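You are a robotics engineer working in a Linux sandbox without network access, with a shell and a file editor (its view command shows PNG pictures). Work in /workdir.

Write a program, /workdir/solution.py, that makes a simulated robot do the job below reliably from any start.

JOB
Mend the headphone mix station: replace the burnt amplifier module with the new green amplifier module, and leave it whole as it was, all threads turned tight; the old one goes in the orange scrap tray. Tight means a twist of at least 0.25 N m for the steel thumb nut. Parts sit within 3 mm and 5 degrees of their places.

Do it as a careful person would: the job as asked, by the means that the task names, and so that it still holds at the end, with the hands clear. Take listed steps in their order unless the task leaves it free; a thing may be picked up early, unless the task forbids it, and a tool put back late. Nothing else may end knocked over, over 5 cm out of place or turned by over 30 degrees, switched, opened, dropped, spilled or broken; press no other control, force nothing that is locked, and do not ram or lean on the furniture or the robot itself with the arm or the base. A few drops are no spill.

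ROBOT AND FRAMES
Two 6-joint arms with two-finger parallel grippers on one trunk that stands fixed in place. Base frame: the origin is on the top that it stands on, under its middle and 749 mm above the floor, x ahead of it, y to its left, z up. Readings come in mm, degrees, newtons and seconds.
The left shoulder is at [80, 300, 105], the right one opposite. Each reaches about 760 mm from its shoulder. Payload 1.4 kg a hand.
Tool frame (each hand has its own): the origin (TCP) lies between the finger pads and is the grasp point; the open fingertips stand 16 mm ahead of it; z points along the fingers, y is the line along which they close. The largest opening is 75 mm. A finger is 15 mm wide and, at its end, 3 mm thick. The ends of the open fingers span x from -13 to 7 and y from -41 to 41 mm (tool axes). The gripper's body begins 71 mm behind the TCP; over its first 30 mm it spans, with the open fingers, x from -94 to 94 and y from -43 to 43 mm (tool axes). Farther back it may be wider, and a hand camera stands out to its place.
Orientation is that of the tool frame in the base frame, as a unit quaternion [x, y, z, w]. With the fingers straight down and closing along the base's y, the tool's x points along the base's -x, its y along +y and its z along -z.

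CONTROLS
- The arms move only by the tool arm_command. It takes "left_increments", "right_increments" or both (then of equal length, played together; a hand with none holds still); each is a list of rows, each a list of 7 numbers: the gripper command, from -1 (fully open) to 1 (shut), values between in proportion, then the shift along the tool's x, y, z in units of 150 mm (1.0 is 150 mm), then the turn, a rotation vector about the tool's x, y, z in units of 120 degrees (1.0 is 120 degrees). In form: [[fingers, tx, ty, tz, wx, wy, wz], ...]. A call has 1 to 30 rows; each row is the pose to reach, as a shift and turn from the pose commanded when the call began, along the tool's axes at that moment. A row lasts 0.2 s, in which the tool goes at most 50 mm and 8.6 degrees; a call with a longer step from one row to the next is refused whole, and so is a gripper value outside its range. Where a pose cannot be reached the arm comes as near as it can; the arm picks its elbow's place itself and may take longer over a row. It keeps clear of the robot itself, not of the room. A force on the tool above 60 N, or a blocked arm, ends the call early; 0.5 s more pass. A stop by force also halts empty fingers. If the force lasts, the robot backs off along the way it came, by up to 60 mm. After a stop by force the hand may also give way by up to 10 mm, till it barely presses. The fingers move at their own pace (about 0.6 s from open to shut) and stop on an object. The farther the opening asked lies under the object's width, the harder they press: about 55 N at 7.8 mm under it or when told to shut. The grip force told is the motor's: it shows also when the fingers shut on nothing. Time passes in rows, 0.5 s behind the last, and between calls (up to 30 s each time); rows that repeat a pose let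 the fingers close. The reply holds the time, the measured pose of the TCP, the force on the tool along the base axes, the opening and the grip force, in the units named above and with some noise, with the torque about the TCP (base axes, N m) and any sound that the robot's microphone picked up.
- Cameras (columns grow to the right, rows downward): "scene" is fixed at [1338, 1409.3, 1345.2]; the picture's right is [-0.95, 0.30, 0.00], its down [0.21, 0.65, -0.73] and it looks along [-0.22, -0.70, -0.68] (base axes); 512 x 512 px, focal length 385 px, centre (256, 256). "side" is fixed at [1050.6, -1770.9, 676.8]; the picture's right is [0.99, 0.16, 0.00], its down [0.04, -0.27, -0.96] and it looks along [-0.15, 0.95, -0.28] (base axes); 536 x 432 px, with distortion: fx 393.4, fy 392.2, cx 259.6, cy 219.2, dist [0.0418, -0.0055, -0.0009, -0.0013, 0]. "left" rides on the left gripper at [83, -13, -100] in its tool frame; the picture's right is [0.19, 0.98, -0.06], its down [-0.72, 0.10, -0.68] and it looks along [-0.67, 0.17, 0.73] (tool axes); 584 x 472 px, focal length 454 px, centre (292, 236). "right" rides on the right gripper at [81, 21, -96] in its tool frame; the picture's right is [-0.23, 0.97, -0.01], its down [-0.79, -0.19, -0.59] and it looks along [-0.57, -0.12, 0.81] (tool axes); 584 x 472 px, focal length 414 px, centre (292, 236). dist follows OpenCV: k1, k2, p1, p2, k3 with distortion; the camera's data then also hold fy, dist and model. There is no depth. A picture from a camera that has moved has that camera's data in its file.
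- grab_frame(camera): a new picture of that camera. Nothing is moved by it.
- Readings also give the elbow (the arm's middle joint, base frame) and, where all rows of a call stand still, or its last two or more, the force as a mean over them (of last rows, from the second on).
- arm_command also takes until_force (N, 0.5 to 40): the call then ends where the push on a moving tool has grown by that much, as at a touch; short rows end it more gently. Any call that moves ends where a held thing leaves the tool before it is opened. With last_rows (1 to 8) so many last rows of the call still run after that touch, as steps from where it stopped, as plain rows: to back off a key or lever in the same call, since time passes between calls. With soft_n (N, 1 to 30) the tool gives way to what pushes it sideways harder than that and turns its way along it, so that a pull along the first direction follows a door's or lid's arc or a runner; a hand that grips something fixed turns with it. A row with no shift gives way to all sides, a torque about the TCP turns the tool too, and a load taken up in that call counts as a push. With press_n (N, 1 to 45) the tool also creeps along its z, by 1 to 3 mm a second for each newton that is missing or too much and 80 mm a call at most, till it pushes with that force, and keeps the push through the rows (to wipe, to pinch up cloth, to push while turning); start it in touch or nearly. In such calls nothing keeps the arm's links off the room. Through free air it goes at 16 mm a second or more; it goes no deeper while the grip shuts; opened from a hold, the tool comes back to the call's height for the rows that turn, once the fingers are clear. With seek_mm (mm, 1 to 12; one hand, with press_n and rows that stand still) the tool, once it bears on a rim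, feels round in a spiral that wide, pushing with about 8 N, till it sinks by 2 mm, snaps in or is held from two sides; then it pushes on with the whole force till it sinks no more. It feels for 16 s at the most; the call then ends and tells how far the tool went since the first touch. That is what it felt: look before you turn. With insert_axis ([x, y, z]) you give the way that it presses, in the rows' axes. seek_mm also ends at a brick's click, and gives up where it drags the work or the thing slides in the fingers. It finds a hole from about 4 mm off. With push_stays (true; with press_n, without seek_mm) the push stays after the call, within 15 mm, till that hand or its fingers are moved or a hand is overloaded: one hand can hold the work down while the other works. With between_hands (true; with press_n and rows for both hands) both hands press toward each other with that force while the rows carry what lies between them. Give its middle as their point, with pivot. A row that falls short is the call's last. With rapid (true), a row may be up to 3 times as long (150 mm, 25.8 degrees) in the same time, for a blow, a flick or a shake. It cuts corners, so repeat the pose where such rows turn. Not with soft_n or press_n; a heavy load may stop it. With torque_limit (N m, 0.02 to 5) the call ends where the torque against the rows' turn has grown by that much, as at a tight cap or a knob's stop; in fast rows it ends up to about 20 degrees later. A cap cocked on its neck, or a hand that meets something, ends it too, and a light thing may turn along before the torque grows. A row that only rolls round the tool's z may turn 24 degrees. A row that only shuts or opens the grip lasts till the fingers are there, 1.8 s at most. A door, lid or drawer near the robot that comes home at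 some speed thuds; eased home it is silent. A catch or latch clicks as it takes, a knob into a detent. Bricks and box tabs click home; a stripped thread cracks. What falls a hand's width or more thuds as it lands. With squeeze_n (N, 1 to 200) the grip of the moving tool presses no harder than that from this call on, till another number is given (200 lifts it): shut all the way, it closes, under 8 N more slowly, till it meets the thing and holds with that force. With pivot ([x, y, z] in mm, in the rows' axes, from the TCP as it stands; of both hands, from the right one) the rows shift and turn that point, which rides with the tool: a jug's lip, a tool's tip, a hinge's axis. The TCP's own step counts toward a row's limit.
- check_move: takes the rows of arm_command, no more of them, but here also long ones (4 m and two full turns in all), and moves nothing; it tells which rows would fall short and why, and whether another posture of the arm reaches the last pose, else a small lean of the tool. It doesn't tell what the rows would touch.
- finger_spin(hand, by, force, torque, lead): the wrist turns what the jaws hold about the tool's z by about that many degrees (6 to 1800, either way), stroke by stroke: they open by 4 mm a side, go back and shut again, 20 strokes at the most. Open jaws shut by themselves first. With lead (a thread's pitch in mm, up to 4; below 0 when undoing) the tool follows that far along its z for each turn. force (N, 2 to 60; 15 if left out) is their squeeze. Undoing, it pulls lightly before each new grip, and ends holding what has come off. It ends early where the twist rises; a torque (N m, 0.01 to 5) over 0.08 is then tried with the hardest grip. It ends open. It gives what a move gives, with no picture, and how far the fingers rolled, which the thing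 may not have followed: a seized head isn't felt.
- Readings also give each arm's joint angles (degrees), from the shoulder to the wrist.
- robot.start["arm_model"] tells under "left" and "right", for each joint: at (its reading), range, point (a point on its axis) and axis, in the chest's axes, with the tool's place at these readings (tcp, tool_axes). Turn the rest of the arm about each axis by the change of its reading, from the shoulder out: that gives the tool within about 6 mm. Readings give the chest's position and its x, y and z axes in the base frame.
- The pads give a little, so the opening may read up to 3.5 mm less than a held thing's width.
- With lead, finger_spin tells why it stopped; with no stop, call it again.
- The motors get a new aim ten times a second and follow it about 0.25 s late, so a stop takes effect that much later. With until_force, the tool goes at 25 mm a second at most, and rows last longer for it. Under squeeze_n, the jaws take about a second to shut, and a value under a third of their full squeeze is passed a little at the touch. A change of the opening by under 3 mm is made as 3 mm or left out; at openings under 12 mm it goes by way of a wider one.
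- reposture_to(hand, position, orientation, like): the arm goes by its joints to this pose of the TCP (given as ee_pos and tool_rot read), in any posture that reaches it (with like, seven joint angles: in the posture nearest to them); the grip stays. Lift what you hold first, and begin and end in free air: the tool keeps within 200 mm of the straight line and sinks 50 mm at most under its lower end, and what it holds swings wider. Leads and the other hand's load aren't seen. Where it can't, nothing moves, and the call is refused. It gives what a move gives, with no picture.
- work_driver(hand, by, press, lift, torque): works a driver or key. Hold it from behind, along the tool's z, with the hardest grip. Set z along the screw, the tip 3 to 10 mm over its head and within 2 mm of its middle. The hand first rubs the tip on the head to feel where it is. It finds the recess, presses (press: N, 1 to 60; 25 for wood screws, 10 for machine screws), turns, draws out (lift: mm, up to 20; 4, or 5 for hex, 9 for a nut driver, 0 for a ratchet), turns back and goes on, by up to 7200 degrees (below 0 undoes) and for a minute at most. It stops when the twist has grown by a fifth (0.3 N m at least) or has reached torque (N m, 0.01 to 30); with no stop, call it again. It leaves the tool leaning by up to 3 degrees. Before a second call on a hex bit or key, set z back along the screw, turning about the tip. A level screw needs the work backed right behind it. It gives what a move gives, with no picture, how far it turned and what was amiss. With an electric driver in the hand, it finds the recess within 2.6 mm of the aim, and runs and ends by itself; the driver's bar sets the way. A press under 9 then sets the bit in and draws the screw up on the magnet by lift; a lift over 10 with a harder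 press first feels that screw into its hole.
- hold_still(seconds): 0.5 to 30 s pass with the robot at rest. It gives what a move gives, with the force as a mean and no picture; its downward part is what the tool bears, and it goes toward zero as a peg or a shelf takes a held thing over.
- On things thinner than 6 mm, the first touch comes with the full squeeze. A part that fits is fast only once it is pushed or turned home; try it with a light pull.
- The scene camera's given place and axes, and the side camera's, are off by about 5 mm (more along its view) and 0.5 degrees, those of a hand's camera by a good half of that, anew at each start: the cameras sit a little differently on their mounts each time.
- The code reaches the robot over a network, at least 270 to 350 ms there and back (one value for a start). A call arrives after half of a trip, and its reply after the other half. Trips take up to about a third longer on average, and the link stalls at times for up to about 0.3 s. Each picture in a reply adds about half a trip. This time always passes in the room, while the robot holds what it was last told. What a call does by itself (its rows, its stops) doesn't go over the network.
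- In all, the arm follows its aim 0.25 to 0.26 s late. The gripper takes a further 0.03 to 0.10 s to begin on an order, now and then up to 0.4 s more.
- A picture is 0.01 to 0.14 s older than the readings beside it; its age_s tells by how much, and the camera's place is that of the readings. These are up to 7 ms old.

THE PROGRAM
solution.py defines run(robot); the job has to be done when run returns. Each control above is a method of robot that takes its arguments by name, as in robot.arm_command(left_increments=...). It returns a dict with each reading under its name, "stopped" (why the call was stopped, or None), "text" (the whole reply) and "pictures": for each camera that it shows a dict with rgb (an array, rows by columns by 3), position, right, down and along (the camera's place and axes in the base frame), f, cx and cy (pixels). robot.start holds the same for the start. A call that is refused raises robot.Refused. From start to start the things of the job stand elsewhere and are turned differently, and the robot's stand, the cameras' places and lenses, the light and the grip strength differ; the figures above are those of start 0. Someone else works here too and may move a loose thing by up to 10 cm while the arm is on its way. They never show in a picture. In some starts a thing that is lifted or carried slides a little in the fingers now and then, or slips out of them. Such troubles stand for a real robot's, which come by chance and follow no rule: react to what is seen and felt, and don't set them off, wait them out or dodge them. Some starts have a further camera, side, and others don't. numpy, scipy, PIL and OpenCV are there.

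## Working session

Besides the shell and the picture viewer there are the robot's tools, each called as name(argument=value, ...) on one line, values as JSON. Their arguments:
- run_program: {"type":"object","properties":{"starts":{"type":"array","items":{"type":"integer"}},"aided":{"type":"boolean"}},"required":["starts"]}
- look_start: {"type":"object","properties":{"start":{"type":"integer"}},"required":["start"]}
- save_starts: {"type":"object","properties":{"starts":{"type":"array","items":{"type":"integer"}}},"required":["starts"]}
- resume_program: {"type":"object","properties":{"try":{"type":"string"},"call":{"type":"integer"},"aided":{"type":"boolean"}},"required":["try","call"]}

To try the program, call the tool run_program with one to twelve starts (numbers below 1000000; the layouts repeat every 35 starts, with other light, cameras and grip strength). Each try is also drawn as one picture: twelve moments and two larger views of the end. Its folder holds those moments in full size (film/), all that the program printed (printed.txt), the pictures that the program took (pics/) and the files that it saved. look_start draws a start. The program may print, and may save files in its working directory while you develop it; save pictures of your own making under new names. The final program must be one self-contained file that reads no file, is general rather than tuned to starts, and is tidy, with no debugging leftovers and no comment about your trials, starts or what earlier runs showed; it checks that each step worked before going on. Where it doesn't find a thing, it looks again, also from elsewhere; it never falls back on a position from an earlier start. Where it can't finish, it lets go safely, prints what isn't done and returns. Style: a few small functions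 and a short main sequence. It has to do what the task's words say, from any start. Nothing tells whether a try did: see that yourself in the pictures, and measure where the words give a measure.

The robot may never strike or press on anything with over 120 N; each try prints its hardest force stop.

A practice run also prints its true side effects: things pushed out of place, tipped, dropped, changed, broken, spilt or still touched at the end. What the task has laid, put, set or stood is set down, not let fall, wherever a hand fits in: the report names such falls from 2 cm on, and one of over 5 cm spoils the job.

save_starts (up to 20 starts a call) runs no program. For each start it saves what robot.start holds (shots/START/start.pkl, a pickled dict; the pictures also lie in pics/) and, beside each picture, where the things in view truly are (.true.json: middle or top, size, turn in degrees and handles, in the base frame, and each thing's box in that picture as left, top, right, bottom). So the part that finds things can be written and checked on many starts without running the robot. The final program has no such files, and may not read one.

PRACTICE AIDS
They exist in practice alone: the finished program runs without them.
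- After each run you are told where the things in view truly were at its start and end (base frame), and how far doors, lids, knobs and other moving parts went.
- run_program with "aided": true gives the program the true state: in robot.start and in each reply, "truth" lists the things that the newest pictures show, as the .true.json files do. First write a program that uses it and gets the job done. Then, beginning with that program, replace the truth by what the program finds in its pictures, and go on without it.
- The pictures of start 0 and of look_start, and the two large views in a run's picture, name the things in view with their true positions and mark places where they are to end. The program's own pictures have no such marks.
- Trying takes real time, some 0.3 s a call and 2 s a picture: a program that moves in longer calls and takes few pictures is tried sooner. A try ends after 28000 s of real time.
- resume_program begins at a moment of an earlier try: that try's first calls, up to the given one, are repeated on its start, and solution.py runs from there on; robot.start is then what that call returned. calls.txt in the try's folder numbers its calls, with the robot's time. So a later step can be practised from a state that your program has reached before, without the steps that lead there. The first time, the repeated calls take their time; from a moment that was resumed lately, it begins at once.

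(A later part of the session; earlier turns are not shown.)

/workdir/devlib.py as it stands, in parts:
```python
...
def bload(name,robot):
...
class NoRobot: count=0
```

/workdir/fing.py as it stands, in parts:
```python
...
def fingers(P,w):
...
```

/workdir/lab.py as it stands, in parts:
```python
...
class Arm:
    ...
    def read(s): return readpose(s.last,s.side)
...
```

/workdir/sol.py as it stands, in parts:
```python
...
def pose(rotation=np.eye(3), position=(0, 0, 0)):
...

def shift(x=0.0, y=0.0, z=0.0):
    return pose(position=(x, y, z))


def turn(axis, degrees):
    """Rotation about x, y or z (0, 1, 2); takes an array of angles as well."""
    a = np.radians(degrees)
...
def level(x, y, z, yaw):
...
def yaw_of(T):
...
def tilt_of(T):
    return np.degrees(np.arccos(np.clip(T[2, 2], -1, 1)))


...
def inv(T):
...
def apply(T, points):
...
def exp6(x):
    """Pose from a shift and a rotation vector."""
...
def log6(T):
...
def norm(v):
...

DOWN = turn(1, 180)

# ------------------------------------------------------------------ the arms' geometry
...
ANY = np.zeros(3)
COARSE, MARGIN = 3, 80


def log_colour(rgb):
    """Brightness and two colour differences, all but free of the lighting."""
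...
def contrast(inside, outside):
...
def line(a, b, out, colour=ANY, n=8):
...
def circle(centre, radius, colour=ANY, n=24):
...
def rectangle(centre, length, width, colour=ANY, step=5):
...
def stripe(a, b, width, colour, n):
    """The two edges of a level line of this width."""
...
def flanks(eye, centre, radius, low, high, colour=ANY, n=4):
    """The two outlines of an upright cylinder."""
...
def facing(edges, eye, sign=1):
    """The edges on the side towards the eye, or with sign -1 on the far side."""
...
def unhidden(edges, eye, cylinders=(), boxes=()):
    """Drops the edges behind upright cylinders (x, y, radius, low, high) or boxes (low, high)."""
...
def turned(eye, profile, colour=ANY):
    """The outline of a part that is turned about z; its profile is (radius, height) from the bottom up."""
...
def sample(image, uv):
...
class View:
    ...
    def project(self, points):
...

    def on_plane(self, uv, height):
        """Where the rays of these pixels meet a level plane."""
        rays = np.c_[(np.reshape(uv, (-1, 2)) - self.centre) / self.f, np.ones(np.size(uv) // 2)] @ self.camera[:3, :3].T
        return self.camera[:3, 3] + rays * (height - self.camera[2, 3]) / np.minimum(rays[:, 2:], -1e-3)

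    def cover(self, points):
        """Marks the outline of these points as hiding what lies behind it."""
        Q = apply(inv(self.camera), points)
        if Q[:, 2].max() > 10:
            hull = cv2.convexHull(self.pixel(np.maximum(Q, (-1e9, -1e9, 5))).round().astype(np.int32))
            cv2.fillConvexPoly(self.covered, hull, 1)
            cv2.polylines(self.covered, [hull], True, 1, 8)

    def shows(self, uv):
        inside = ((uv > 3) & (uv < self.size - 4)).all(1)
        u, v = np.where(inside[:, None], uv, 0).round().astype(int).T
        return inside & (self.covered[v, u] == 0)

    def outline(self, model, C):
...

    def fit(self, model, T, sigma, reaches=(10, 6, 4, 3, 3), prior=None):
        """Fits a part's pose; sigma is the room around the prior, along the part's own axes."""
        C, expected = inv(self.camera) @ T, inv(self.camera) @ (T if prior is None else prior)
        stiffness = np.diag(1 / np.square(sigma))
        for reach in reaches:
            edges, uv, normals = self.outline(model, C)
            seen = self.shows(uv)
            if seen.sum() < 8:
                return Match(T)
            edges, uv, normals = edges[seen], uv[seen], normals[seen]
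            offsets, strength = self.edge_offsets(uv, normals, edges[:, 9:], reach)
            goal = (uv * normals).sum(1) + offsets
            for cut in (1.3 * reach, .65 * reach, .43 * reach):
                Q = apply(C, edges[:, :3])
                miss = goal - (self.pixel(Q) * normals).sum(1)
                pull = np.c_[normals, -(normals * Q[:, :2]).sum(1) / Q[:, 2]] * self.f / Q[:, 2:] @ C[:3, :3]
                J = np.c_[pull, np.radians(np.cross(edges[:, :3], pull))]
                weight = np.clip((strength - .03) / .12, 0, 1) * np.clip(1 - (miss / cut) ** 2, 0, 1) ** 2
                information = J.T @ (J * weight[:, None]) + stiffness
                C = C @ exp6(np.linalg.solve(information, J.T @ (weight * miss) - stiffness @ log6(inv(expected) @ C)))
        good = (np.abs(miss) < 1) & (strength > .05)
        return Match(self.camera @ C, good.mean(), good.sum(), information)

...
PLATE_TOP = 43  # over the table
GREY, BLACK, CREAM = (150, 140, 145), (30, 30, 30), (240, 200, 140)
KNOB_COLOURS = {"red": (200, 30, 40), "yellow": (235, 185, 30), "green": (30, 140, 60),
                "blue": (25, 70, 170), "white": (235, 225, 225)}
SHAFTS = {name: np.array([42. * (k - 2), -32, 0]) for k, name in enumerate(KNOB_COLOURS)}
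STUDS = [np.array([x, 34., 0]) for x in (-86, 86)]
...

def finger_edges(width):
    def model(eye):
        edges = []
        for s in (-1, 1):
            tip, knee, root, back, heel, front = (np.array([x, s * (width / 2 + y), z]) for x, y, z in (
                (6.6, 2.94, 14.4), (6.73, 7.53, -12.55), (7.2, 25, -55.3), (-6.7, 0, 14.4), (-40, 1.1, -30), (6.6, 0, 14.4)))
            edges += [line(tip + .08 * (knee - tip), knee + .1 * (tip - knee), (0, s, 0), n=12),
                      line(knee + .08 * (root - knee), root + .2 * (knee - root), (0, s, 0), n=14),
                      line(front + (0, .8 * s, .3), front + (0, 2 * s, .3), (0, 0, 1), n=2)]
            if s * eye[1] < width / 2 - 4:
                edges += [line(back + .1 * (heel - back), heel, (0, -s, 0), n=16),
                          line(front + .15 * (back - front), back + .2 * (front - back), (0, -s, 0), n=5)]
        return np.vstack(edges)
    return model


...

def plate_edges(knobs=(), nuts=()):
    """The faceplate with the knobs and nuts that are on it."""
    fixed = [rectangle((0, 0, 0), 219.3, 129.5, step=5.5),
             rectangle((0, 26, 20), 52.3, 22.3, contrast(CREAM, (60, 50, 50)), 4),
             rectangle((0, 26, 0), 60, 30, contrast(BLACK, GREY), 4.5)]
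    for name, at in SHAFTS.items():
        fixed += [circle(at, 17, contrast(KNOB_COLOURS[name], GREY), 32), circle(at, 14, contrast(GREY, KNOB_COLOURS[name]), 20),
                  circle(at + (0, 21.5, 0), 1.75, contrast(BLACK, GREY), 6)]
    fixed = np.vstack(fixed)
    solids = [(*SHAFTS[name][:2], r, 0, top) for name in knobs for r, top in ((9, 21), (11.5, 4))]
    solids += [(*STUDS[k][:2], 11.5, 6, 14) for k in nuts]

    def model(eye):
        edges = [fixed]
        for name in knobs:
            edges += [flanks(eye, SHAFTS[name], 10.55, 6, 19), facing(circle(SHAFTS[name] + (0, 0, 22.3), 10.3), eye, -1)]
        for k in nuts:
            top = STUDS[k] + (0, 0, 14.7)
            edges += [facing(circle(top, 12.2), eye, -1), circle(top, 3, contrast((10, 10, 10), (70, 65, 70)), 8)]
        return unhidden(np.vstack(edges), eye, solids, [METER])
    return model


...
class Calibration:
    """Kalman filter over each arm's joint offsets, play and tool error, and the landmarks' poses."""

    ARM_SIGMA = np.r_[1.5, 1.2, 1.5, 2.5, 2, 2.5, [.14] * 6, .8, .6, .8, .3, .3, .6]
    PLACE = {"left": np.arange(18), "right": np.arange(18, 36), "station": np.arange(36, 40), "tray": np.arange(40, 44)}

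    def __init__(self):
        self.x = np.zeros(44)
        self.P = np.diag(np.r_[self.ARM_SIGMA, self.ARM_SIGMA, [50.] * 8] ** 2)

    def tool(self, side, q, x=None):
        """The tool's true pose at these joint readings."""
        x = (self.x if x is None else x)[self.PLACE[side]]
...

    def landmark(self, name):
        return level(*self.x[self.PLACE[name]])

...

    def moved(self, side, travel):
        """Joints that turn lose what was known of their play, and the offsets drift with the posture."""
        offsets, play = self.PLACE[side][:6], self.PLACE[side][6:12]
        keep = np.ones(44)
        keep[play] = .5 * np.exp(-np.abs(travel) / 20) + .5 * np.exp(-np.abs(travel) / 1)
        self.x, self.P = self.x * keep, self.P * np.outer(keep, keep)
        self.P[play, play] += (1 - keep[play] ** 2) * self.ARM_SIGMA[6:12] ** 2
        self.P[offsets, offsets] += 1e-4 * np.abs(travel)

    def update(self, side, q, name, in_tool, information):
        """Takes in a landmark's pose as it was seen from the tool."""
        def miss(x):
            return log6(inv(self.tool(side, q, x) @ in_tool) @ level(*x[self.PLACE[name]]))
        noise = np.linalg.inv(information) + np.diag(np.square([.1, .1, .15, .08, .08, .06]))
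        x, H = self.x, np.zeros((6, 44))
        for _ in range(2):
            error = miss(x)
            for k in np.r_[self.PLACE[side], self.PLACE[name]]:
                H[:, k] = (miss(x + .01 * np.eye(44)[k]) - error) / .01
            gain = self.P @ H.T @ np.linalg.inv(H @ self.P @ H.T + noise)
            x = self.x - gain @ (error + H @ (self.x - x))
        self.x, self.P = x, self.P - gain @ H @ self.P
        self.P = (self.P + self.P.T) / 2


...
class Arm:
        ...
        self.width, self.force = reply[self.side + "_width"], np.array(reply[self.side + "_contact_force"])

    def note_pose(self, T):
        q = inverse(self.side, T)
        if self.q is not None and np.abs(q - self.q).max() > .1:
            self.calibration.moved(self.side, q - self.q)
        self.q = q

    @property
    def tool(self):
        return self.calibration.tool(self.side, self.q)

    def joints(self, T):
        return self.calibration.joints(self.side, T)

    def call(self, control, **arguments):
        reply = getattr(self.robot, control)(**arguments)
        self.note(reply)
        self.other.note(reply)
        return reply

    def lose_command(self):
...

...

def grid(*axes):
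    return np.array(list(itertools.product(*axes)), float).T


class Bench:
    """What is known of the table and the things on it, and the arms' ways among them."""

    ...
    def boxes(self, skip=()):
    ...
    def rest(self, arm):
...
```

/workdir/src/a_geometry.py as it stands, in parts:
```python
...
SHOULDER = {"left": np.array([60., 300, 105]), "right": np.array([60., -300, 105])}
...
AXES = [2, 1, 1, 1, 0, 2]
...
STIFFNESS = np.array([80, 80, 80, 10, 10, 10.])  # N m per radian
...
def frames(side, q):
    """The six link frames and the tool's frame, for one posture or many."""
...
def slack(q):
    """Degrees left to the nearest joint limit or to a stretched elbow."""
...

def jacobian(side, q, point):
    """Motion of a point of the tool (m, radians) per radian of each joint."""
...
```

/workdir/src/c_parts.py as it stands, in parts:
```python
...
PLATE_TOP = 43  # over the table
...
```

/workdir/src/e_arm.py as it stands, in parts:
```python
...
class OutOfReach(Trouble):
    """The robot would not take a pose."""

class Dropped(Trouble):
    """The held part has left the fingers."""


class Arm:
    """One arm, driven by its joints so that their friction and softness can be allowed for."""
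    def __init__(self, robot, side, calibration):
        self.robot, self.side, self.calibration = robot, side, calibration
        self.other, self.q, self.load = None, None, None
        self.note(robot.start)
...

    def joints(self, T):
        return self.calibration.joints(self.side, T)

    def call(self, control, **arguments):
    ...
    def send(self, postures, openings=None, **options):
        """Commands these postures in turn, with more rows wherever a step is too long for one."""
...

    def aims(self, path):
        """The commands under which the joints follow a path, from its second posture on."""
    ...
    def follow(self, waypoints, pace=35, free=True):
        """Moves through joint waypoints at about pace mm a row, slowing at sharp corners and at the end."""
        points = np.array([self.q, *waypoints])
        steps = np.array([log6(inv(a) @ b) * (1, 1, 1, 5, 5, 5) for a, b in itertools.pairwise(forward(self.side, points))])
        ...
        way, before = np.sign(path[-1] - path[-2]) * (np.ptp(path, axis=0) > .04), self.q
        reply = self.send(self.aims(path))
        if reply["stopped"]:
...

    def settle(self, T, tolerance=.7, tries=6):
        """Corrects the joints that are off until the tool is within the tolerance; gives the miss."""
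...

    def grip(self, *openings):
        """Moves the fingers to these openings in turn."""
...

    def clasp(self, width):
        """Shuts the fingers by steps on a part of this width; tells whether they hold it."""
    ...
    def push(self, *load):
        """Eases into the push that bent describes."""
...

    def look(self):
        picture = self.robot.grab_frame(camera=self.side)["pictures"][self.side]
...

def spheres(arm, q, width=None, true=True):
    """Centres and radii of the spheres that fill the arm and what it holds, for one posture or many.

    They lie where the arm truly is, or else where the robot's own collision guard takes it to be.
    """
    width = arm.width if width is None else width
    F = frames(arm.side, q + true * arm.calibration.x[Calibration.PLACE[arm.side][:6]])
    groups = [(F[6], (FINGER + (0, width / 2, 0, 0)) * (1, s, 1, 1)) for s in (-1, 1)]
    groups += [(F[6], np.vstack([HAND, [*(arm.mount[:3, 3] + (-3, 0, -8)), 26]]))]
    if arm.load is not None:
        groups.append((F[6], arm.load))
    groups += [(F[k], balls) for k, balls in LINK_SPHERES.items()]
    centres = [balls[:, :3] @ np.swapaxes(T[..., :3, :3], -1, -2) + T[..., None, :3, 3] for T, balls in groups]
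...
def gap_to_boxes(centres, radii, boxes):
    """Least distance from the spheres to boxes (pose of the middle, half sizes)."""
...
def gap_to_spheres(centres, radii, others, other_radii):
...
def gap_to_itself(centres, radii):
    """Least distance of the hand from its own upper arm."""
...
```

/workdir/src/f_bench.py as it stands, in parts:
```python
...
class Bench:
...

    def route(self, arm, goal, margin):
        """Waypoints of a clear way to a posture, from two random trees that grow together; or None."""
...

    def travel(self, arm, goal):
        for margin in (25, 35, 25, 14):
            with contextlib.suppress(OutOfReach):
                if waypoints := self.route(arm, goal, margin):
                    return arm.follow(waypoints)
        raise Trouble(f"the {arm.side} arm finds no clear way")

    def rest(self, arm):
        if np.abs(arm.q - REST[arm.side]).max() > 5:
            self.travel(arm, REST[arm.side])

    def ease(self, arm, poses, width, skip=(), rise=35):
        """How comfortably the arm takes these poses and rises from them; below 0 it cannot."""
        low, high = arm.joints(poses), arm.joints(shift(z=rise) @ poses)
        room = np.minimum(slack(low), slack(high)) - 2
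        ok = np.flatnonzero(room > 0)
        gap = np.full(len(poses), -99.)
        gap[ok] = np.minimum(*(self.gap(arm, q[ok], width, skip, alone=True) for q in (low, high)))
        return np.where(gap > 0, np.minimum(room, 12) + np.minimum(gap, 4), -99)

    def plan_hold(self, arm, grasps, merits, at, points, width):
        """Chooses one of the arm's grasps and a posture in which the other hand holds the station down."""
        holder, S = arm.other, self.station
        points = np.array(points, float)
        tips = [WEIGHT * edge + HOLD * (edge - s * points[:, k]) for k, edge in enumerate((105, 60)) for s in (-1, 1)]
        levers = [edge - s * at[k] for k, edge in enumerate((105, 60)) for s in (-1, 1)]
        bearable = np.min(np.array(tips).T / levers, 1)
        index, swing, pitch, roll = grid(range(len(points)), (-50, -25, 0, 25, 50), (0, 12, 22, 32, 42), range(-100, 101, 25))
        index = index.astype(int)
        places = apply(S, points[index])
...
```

```bash
cd /workdir && cat > t2.py <<'E'
from devlib import *
for n in ('modin','modout','open'):
    b=bload(n,NoRobot())
    pickle.dump(dict(x=b.calibration.x[:40],P=b.calibration.P[:40,:40],arms=[{k:v for k,v in a.__dict__.items() if k not in('robot','calibration','other','load')} for a in b.arms],things=b.things,notes=b.notes),open(f'v/raw_{n}.pkl','wb'))
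E
python t2.py; mkdir -p old; cp -r src old/src1; cp sol.py devlib.py old/
python - <<'E'
s=open('/workdir/src/a_geometry.py').read()
s=s.replace('''DOWN = turn(1, 180)
''','''def grid(*axes):
    return np.array(list(itertools.product(*axes)), float).T


SAME, DOWN = np.eye(4), turn(1, 180)
''')
s=s.replace('''def shift(x=0.0, y=0.0, z=0.0):
    return pose(position=(x, y, z))
''','''def shift(x=0.0, y=0.0, z=0.0):
    """Translation; takes arrays as well."""
    T = np.zeros(np.broadcast(x, y, z).shape + (4, 4)) + np.eye(4)
    T[..., 0, 3], T[..., 1, 3], T[..., 2, 3] = x, y, z
    return T
''').replace("np.clip(T[2, 2], -1, 1)","np.clip(T[..., 2, 2], -1, 1)")
open('/workdir/src/a_geometry.py','w').write(s)

s=open('/workdir/src/b_vision.py').read()
s=s.replace('''COARSE, MARGIN = 3, 80
''','''COARSE, MARGIN = 3, 80
CELL = 3
CHART = np.dstack(np.meshgrid(np.arange(-150, 660, CELL), np.arange(-780, 780, CELL), 0))
''').replace("np.dstack(np.meshgrid(np.arange(-150, 660, CELL), np.arange(-780, 780, CELL), 0))","np.concatenate(np.meshgrid(np.arange(-150, 660, CELL), np.arange(-780, 780, CELL), 0), -1)")
s=s.replace('''        inside = ((uv > 3) & (uv < self.size - 4)).all(1)
        u, v = np.where(inside[:, None], uv, 0).round().astype(int).T
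        return inside & (self.covered[v, u] == 0)
''','''        inside = ((uv > 3) & (uv < self.size - 4)).all(-1)
        uv = np.where(inside[..., None], uv, 0).round().astype(int)
        return inside & (self.covered[uv[..., 1], uv[..., 0]] == 0)

    def chart(self, height):
        """The colours of a level plane as seen from above, and where the picture shows it well."""
        points = CHART + (0, 0, height)
        uv, away = self.project(points), norm(points - self.camera[:3, 3])
        return log_colour(sample(self.soft, uv)), self.shows(uv) & (away < 2.1 * (self.camera[2, 3] - height))

    def patches(self, colour, radius, height, count):
        """The places on a level plane that look most like a round patch of this colour."""
        colours, seen = self.chart(height)
        unlike = np.minimum(norm((colours - log_colour(colour)) * np.float32([.35, 1, 1])), 1.2)
        inner, outer = (cv2.GaussianBlur(unlike * seen, (0, 0), s) / (cv2.GaussianBlur(np.float32(seen), (0, 0), s) + 1e-6)
                        for s in (.55 * radius / CELL, 1.6 * radius / CELL))
        score = (outer - 1.3 * inner + 1) * seen
        peaks = seen & (score == cv2.dilate(score, np.ones((radius, radius))))
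        return CHART[peaks][np.argsort(-score[peaks])[:count]] + (0, 0, height)
''')
s=s.replace('''reaches=(10, 6, 4, 3, 3), prior=None):
        """Fits a part's pose; sigma is the room around the prior, along the part's own axes."""''','''reaches=(10, 6, 4, 3, 3), prior=None, axes=SAME):
        """Fits a part's pose; sigma is the room around the prior, along axes given in the part's frame."""''')
s=s.replace('''        stiffness = np.diag(1 / np.square(sigma))
''','''        scaled = np.transpose([log6(inv(axes) @ exp6(.01 * step) @ axes) / .01 / sigma for step in np.eye(6)])
        stiffness = scaled.T @ scaled
''')
i=s.index("    def on_plane");j=s.index("    def cover")
s=s[:i]+s[j:]
open('/workdir/src/b_vision.py','w').write(s)

s=open('/workdir/src/d_calibration.py').read()
i=s.index("    def landmark");j=s.index("    def moved");k=s.index("    def update")
s=s[:i]+'''    @property
    def station(self):
        return level(*self.x[36:])

    def restart_station(self, T):
        """Forgets where the station was; it stands near T."""
        self.x[36:] = *T[:3, 3], yaw_of(T)
        self.P[36:, 36:] += np.eye(4) * 30 ** 2

'''+s[j:k]+'''    def update(self, side, q, match):
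        """Takes in a sighting of the station."""
        in_tool = inv(self.tool(side, q)) @ match.T

        def miss(x):
            return log6(inv(self.tool(side, q, x) @ in_tool) @ level(*x[36:]))
        noise = np.linalg.inv(match.information) + np.diag(np.square([.1, .1, .15, .08, .08, .06]))
        self.P[36:, 36:] += np.diag(np.square([.15, .15, 0, .04]))
        x, H = self.x, np.zeros((6, 40))
        for first in (True, False):
            error = miss(x)
            for k in np.r_[self.PLACE[side], 36:40]:
                H[:, k] = (miss(x + .01 * np.eye(40)[k]) - error) / .01
            if first and error @ np.linalg.solve(H @ self.P @ H.T + noise, error) > 25:
                self.P[36:, 36:] += np.diag(np.square([norm(error[:2]), norm(error[:2]), 0, error[5]]))
            gain = self.P @ H.T @ np.linalg.inv(H @ self.P @ H.T + noise)
            x = self.x - gain @ (error + H @ (self.x - x))
        self.x, self.P = x, self.P - gain @ H @ self.P
        self.P = (self.P + self.P.T) / 2


'''
s=s.replace(', "station": np.arange(36, 40), "tray": np.arange(40, 44)','').replace("np.zeros(44)","np.zeros(40)").replace("[50.] * 8","[30.] * 4").replace("np.ones(44)","np.ones(40)").replace("and the landmarks' poses","and the station's pose")
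open('/workdir/src/d_calibration.py','w').write(s)

s=open('/workdir/src/c_parts.py').read()
i=s.index("def plate_edges")
s=s[:i]+'''class Part:
    """A thing with an edge model, whose frame lies in the middle of its underside.

    solids: its boxes.  patch: middle and radius of a patch of its colour.  lies: the tilts at which it can rest.
    spins: turns that change only its markings.  pinch, width, yaws, pitches: where and how it is grasped.
    entry: how high over its seat it first touches.  slant: how far from a resting tilt it may be seen.
    """

    lies, spins, slant = [SAME], [0], 1
    yaws, pitches = range(0, 360, 15), (0, -12, 12, -25, 25, -45, 45, -135, 135)

    def __init__(self, name, colour, home=SAME, seated=True):
        self.name, self.colour, self.home, self.seated = name, colour, home, seated
        self.T = None  # where it lies loose, if that is known

    @property
    def opening(self):
        return self.width + 15

    @property
    def corners(self):
        return np.vstack([grid(*zip(*solid)).T for solid in self.solids])

    def grasps(self):
        """Poses of the tool in the part's frame."""
        yaw, pitch = grid(self.yaws, self.pitches)
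        rise = 6 * np.abs(np.sin(np.radians(pitch))) * np.where(np.abs(pitch) < 90, 1, -1)
        return shift(*self.pinch) @ level(0, 0, rise, yaw) @ turn(1, pitch) @ shift(z=11) @ DOWN


class Knob(Part):
    solids, patch = [((-10.5, -10.5, 0), (10.5, 10.5, 22))], ((0, 0, 11), 12)
    lies, spins = [SAME, turn(0, 93), turn(0, 180)], range(0, 360, 15)
    pinch, width, entry = (0, 0, 9), 20.6, 14.4
    PROFILE = [(12.35, 0), (12.35, 2), (10.4, 3.5), (10.4, 21.1), (9.5, 22)]

    def edges(self, eye):
        paint, width = (BLACK, 2.2) if self.colour[1] > 150 else (WHITE, 2.6)
        paint, hue = contrast(paint, self.colour), contrast(self.colour, GREY) * (0, 1, 1)
        edges = [turned(eye, self.PROFILE, hue / norm(hue) if norm(hue) > .5 else ANY)]
        if eye[2] > 35:
            edges += [stripe((0, .5, 22.5), (0, 10, 22.5), width, paint, 6), line((-.6, 0, 22.5), (.6, 0, 22.5), (0, -1, 0), paint, 2)]
        if eye[1] > 10 + abs(eye[0]) / 2:
            edges += [line((s * width / 2, 10.65, 6), (s * width / 2, 10.65, 20), (s, 0, 0), paint, 7) for s in (-1, 1)]
        return unhidden(np.vstack(edges), eye, [(0, 0, 10.3, 0, 21), (0, 0, 12, 0, 2)])


class Nut(Part):
    solids, patch = [((-12, -12, 0), (12, 12, 15))], ((0, 0, 10), 13)
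    lies = [SAME, turn(0, 48), turn(0, 90), turn(0, 180)]
    pinch, width, entry = (0, 0, 9.5), 24.5, 6.9
    PROFILE = [(7.4, 0), (7.4, 5), (11.95, 5), (12.8, 5.9), (12.8, 13.9), (11.95, 14.9)]

    def edges(self, eye):
        edges = [turned(eye, self.PROFILE), circle((0, 0, 14.9 * (eye[2] > 7)), 3.2, contrast(BLACK, GREY), 10),
                 facing(circle((0, 0, 14.9), 11.95, n=32) if eye[2] > 7 else circle((0, 0, 0), 7.4), eye)]
        return unhidden(np.vstack(edges), eye, [(0, 0, 12.3, 5.5, 14.4), (0, 0, 7.2, .3, 6)])


class Module(Part):
    solids, patch = [((-15, -15, 6), (15, 15, 24)), ((-9, -2, 0), (9, 2, 6))], ((0, 0, 15), 17)
    lies = [SAME, turn(0, 21), turn(0, 40), turn(0, 90), turn(0, 180)]
    spins = yaws = (0, 90, 180, 270)
    pinch, width, entry, slant = (0, 0, 16.5), 30, 6, 10
    LETTERS = [(-9.7, 2.2, -7.6, 8.3), (-4.9, 2.2, -7, 8.3), (-2.65, 2.2, -2.65, 8.3), (2.7, 2.2, 2.7, 8.3),
               (5.4, 2.2, 5.4, 8.3), (-1.7, 7.7, -.3, 2.9), (1.7, 7.7, .3, 2.9), (6, 8.1, 9, 8.1),
               (-8, -8.4, -4.7, -8.4), (-.9, -8.7, -.9, -3.5), (3.3, -3.5, 5, -8.3), (7.3, -3.5, 5.6, -8.3)]

    def __init__(self, name, colour, burnt):
        super().__init__(name, colour, shift(0, 24, -30), seated=burnt)
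        ink = contrast((210, 210, 170), colour)
        self.letters = np.vstack([stripe((x0, y0, 24), (x1, y1, 24), 1.22, ink, 2)
                                  for x0, y0, x1, y1 in self.LETTERS[:2 if burnt else None]])

    def edges(self, eye):
        edges = [self.letters] * int(eye[2] > 24 + .15 * norm(eye))
        for T in turn(2, self.spins):
            x, y, z = apply(T.T, eye)
            lines = [((14.7, -13, 23.7), (14.7, 13, 23.7), (1, 0, 1))] * int((x > 15) != (z > 24))
            lines += [((14.7, -13, 6), (14.7, 13, 6), (1, 0, -1))] * int((x > 15) != (z < 6))
            lines += [((14.7, 14.7, 8), (14.7, 14.7, 22.5), (1, 1, 0))] * int((x > 15) != (y > 15))
            edges += [line(*apply(T, ends)) for ends in lines]
        return np.vstack(edges)


class Tray(Part):
    solids = [((-45, y, 0), (45, y + 4, 22)) for y in (-45, 41)] + [((x, -45, 0), (x + 4, 45, 22)) for x in (-45, 41)]
    patch, slant, floor = ((0, 0, 11), 45), 4, 4

    def edges(self, eye):
        outside = contrast(self.colour, GREY)
        return np.vstack([facing(rectangle((0, 0, 22), 90, 90, outside), eye, -1), facing(rectangle((0, 0, 22), 90, 90), eye),
                          facing(rectangle((0, 0, 0), 90, 90, outside), eye), rectangle((0, 0, 22), 82, 82, step=7)])


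class Plate(Part):
    """The faceplate; its frame is the station's."""

    solids, patch = [((-110, -65, -3), (110, 65, 0)), ((-29.9, 11.1, 0), (29.9, 40.9, 19.5))], ((0, 26, 20), 14)
    pinch, width, entry, yaws, pitches, slant = (0, 26, 8), 30, 18.4, (0, 180), (0, -12, 12, -25, 25), 4

    def __init__(self):
        super().__init__("faceplate", CREAM)
        edges = [rectangle((0, 0, 0), 219.3, 129.5, step=5.5),
                 rectangle((0, 26, 20), 52.3, 22.3, contrast(CREAM, (60, 50, 50)), 4),
                 rectangle((0, 26, 0), 60, 30, contrast(BLACK, GREY), 4.5)]
        for colour, at in zip(KNOB_COLOURS.values(), SHAFTS):
            edges += [circle(at, 17, contrast(colour, GREY), 32), circle(at, 14, contrast(GREY, colour), 20),
                      circle(at + (0, 21.5, 0), 1.75, contrast(BLACK, GREY), 6)]
        self.print, self.fittings = np.vstack(edges), []

    def edges(self, eye):
        edges, cylinders = [self.print], []
        for part in self.fittings:
            at = part.home[:3, 3]
            if part.seated and isinstance(part, Knob):
                edges += [flanks(eye, at, 10.5, 5, 18), facing(circle(at + (0, 0, 21.3), 10.3), eye, -1)]
                cylinders += [(*at[:2], 9, 0, 21), (*at[:2], 11.5, 0, 4)]
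            elif part.seated:
                cylinders.append((*at[:2], 12.5, 6, 18))
        return unhidden(np.vstack(edges), eye, cylinders, self.solids[1:])


class Case(Part):
    """The open case: rim, tracks, resistors, potentiometers and studs.  Its frame is the station's."""

    WALLS = [((-110, y, -43), (110, y + 3, -4)) for y in (-65, 62)] + [((x, -65, -43), (x + 3, 65, -4)) for x in (-110, 107)]
    PINS = [(at - 3, at + (3, 3, top)) for places, top in ((SHAFTS, 15.4), (STUDS, 7)) for at in places]
    solids = WALLS + PINS + [((-110, -65, -43), (110, 65, BOARD)), ((-16, 8, BOARD), (16, 40, -24))]
    solids += [(at - (8, 8, 30), at + (8, 8, -6)) for at in SHAFTS + STUDS]
    patch, slant = ((0, 0, -20), 60), 4

    def __init__(self):
        super().__init__("case", (30, 85, 40))
        track, resistor = (contrast(colour, self.colour) for colour in ((90, 170, 100), (170, 150, 110)))
        edges = [rectangle((0, 0, -3), 219, 129.3, step=6), rectangle((0, 0, -3), 213.8, 123.8, step=9)]
        for s in (-1, 1):
            edges += [stripe((s * 14, -1.05, BOARD), (s * 83, -1.05, BOARD), 1.47, track, 12),
                      stripe((s * 8, -3.46, BOARD), (s * 38, -3.46, BOARD), 1.47, track, 4)]
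            edges += [rectangle((s * x, y, -27.8), 8.5, 2.6, resistor) for x in (45, 60) for y in (51.85, 44.9, -5.8)]
        for x, y, _ in SHAFTS:
            edges += [stripe((x, -22, BOARD), (x, -8 if abs(x) == 42 else -2, BOARD), 1.47, track, 5), circle((x, y, -7.94), 8.7, n=16)]
        self.inside = np.vstack(edges)

    def edges(self, eye):
        edges = [self.inside] + [facing(circle(at + (0, 0, 6.9), 2.1, n=10), eye, -1) for at in STUDS]
        cylinders = [(*at[:2], 6, -30, -3) for at in STUDS]
        for at in SHAFTS:
            edges += [facing(circle(at + (0, 0, 15.4), 2.2, n=10), eye, -1), flanks(eye, at, 3.4, -6, 0, n=2)]
            cylinders += [(*at[:2], 8.8, -30, -8.8), (*at[:2], 3, -8, 13)]
        return unhidden(np.vstack(edges), eye, cylinders, self.WALLS + [((-17, 7, -30), (17, 41, -6))])


'''
i=s.index("SHAFTS = {");j=s.index("def finger_edges")
s=s[:i]+'''SHAFTS = [np.array([x, -32., 0]) for x in range(-84, 85, 42)]
STUDS = [np.array([x, 34., 0]) for x in (-86, 86)]
BOARD = -30.3  # the circuit board's top


'''+s[j:]
s=s.replace("GREY, BLACK, CREAM = (150, 140, 145), (30, 30, 30), (240, 200, 140)","BLACK, GREY, WHITE, CREAM = (30, 30, 30), (150, 140, 145), (235, 225, 225), (240, 200, 140)").replace('"white": (235, 225, 225)','"white": WHITE')
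open('/workdir/src/c_parts.py','w').write(s)
E
```

```text
(no output)
```

```bash
cd /workdir && python - <<'E'
s=open('src/a_geometry.py').read()
i=s.index("def jacobian")
s=s[:i]+'''def jacobian(side, q, point=(0, 0, 0)):
    """Metres that a point of the tool moves per radian of each joint, for one posture or many."""
    *links, tool = frames(side, q)
    at = (tool @ np.r_[point, 1])[..., :3]
    return np.stack([np.cross(T[..., :3, axis], at - T[..., :3, 3]) for T, axis in zip(links, AXES)], -2) / 1000


'''
open('src/a_geometry.py','w').write(s)
s=open('src/e_arm.py').read()
s=s.replace('''class Dropped(Trouble):
    """The held part has left the fingers."""


''','')
s=s.replace("self.other, self.q, self.load = None, None, None","self.other = self.q = None\n        self.part = self.grasp = None  # what it holds, and the tool's pose in that part's frame")
s=s.replace('''    def joints(self, T):
        return self.calibration.joints(self.side, T)
''','''    @property
    def holds(self):
        return self.part is not None and self.width > self.part.width - 7 > self.opening - 3

    def joints(self, T):
        return self.calibration.joints(self.side, T)
''')
i=s.index("    def aims");j=s.index("        points = np.array([self.q, *waypoints])")
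s=s[:i]+'''    def bend(self, newtons, q, point=None, recoil_upright=False):
        """How far the joints give while a point of the tool, or the held part, pushes down (or pulls up).

        With recoil_upright the force leans a little, so that a sudden release sends the tool straight up.
        """
        J = jacobian(self.side, q, inv(self.grasp)[:3, 3] if point is None else point)
        force = np.linalg.solve(J.T / STIFFNESS @ J, (0, 0, 1)) if recoil_upright else np.array([0, 0, 1.])
        return np.degrees(-newtons * J @ force / force[2] / STIFFNESS)

    def aims(self, path, lead=0):
        """The commands under which the joints follow a path, from its second posture on."""
        way = np.sign(np.diff(path, axis=0)) * (np.ptp(path, axis=0) > .04)
        sag = self.bend(-self.part.weight, path[1:]) if self.part else 0
        return path[1:] + self.lag[:, 0] + sag + np.maximum(.9 * self.lag[:, 1], (lead - sag) * way * np.any(lead)) * way

    def follow(self, waypoints, pace=35, free=True, lead=0):
        """Moves through joint waypoints at about pace mm a row, slowing at sharp corners and at the end."""
'''+s[j:]
s=s.replace("self.send(self.aims(path))","self.send(self.aims(path, lead))")
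i=s.index("    def settle");j=s.index("    def grip")
s=s[:i]+'''    def miss(self, T):
        """How far the tool is from a pose; height and angles count less than level distance."""
        off = (self.tool - T)[:3, 3]
        return max(norm(off[:2]), .5 * abs(off[2]), .7 * norm(log6(inv(self.tool) @ T)[3:]))

    def nudge(self, T, tolerance):
        """Corrects the joints that are off; one that still sticks is led further than before."""
        off = self.joints(T) - self.q
        levers = np.radians(1000 * norm(jacobian(self.side, self.q))) + .8
        if not np.isfinite(off).all():
            raise OutOfReach(f"the {self.side} arm cannot reach")
        self.follow([self.q + off * (np.abs(off) * levers > .4 * tolerance)], lead=self.command - self.q - self.lag[:, 0])

    def settle(self, T, tolerance):
        for _ in range(5):
            if self.miss(T) > tolerance:
                self.nudge(T, tolerance)

'''+s[j:]
i=s.index("    def clasp");j=s.index("    def look")
s=s[:i]+'''    def push(self, newtons, q, *load, **options):
        """Eases into the push that bend describes, with the arm at the posture q."""
        bend = self.bend(newtons, q, *load, **options)
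        goal = q + self.lag[:, 0] + bend + np.clip(bend, -self.lag[:, 1], self.lag[:, 1])
        rows = int(np.abs((goal - self.command) * STIFFNESS).max() / 130) + 1
        return self.send(np.linspace(self.command, goal, rows + 1)[1:])

'''+s[j:]
s=s.replace('''    if arm.load is not None:
        groups.append((F[6], arm.load))
''','''    for low, high in arm.part.solids[:1] if arm.part and laden else ():
        points = grid(*[np.linspace(a, b, int((b - a) / 32) + 2) for a, b in zip(low, high)]).T
        groups.append((F[6], np.c_[apply(inv(arm.grasp), points), np.full(len(points), 2)]))
''').replace("def spheres(arm, q, width=None, true=True):","def spheres(arm, q, width=None, true=True):").replace("    width = arm.width if width is None else width\n","    laden, width = width is None, arm.width if width is None else width\n")
s=s.replace('''fill the arm and what it holds, for one posture or many.

''','''fill the arm, for one posture or many.

    With a width the hand is empty and that far open; else it is as now, with what it holds.
''')
open('src/e_arm.py','w').write(s)
s=open('src/c_parts.py').read()
s=s.replace("lies, spins, slant = [SAME], [0], 1","lies, spins, slant, weight = [SAME], [0], 1, 0").replace("    pinch, width, entry, yaws, pitches, slant = (0, 26, 8), 30, 18.4, (0, 180), (0, -12, 12, -25, 25), 4\n","    pinch, width, yaws, pitches = (0, 26, 8), 30, (0, 180), (0, -12, 12, -25, 25)\n    entry, slant, weight = 18.4, 4, 4.8\n")
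open('src/c_parts.py','w').write(s)

old=open('src/f_bench.py').read()
route=old[old.index("    def route"):old.index("    def travel")]
open('src/f_bench.py','w').write('''# ------------------------------------------------------------------ the bench

REST = {"left": np.array([15, -30, 110, 70, 0, 0.]), "right": np.array([-15, -30, 110, 70, 0, 0.])}
TRUNK = [((-50, -50, -30), (50, 50, 110)), ((-72, -16, 0), (12, 16, 800))]
UNEXPLORED = [((120, -900, -50), (900, 900, 75)), ((-900, -900, -50), (900, -420, 75)), ((-900, 420, -50), (900, 900, 75))]
BOUNDS = [((510, -900, 0), (900, 900, 900)), ((-900, -900, 0), (-210, 900, 900))]


def boxes_at(T, solids):
    return [(T @ shift(*np.add(low, high) / 2), np.subtract(high, low) / 2) for low, high in solids]


class Bench:
    """What is known of the table and the things on it, and the arms' ways among them."""

    def __init__(self, robot):
        self.calibration = Calibration()
        self.arms = left, right = [Arm(robot, side, self.calibration) for side in SHOULDER]
        left.other, right.other = right, left
        self.knobs = [Knob(name + " knob", colour, shift(x, y, 1)) for (name, colour), (x, y, _) in zip(KNOB_COLOURS.items(), SHAFTS)]
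        self.nuts = [Nut(name + " thumb nut", (45, 45, 50), shift(*at)) for name, at in zip(("left", "right"), STUDS)]
        self.old, self.new = Module("burnt module", (50, 35, 18), True), Module("new module", (30, 130, 55), False)
        self.case, self.plate, self.tray = Case(), Plate(), Tray("scrap tray", (205, 105, 40), seated=False)
        self.plate.fittings = self.knobs + self.nuts
        self.parts = [self.case, self.plate, self.tray, self.old, self.new, *self.plate.fittings]
        self.explored = False
        self.bare = np.zeros(CHART.shape[:2], bool)  # where the table is known to be bare
        self.reserved = None  # the place kept free for the faceplate
        self.caution = 0  # grows when the robot's own guard objects to a move
        self.random = np.random.default_rng(0)

    @property
    def station(self):
        return self.calibration.station

    @property
    def table(self):
        return self.station[2, 3] - PLATE_TOP if self.explored else -5

    def hand_with(self, part):
        return next((arm for arm in self.arms if arm.part is part), None)

    def where(self, part):
        if part.seated:
            return self.station @ part.home
        arm = self.hand_with(part)
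        return arm.tool @ inv(arm.grasp) if arm else part.T

    def standing(self):
        """The parts that lie or sit at a known place, in the open."""
        inside = [self.case, self.old, self.new] * self.plate.seated
        return [part for part in self.parts * self.explored
                if not self.hand_with(part) and (part not in inside if part.seated else part.T is not None)]

    def boxes(self, skip=None):
        boxes = boxes_at(SAME, TRUNK + (UNEXPLORED + BOUNDS) * (not self.explored))
        boxes += boxes_at(self.station, [((-110, -65, -43), (110, 65, -3))] + Case.PINS) * (self.explored and self.plate.seated)
        return boxes + [box for part in self.standing() if part is not skip for box in boxes_at(self.where(part), part.solids)]

    def gap(self, arm, q, width=None, skip=None, floor=None, alone=False):
        """The arm's clearance from everything, for one posture or many."""
        centres, radii = spheres(arm, q, width)
        gaps = [gap_to_boxes(centres, radii, self.boxes(skip)), gap_to_itself(centres, radii),
                np.delete(centres[..., 2] - radii, -13, -1).min(-1) - (self.table if floor is None else floor)]
        for true in (True, False) * (not alone):
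            gaps.append(gap_to_spheres(*spheres(arm, q, width, true), *spheres(arm.other, arm.other.q, true=true)) - 4 * true)
        return np.nan_to_num(np.min(gaps, 0), nan=-99)

'''+route+'''    def travel(self, arm, goal):
        for margin in (25, 35, 25, 14) * int(self.gap(arm, goal) > -1):
            with contextlib.suppress(OutOfReach):
                if waypoints := self.route(arm, goal, margin):
                    return arm.follow(waypoints)
        raise OutOfReach(f"the {arm.side} arm finds no clear way")

    def rest(self, arm):
        if np.abs(arm.q - REST[arm.side]).max() > 5:
            self.travel(arm, REST[arm.side])

    def go(self, arm, T):
        """Brings the tool to a pose, with the other arm out of the way."""
        self.rest(arm.other)
        self.travel(arm, arm.joints(T))

    def ease(self, arm, part, T, grasp):
        """How comfortably the arm grasps the part at T and rises from there, for many poses or grasps; -99 if not at all."""
        low, high = (arm.joints(shift(z=rise) @ T @ grasp).reshape(-1, 6) for rise in (0, 38))
        room = np.minimum(slack(low), slack(high)) - 2
        ok = np.flatnonzero(room > 0)
        floor = apply(T.reshape(-1, 4, 4)[0], part.corners)[:, 2].min()
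        gap, own = np.full((2, len(low)), -99.)
        gap[ok] = np.minimum(*(self.gap(arm, q[ok], part.opening, part, floor, alone=True) for q in (low, high)))
        own[ok] = np.minimum(*(gap_to_itself(*spheres(arm, q[ok], part.opening, False)) for q in (low, high))) - self.caution
        return np.where((gap > 0) & (own > 8), np.minimum(room, 12) + np.minimum(gap, 4) + np.minimum(own, 30) / 3, -99)


''')
E
```

```text
(no output)
```

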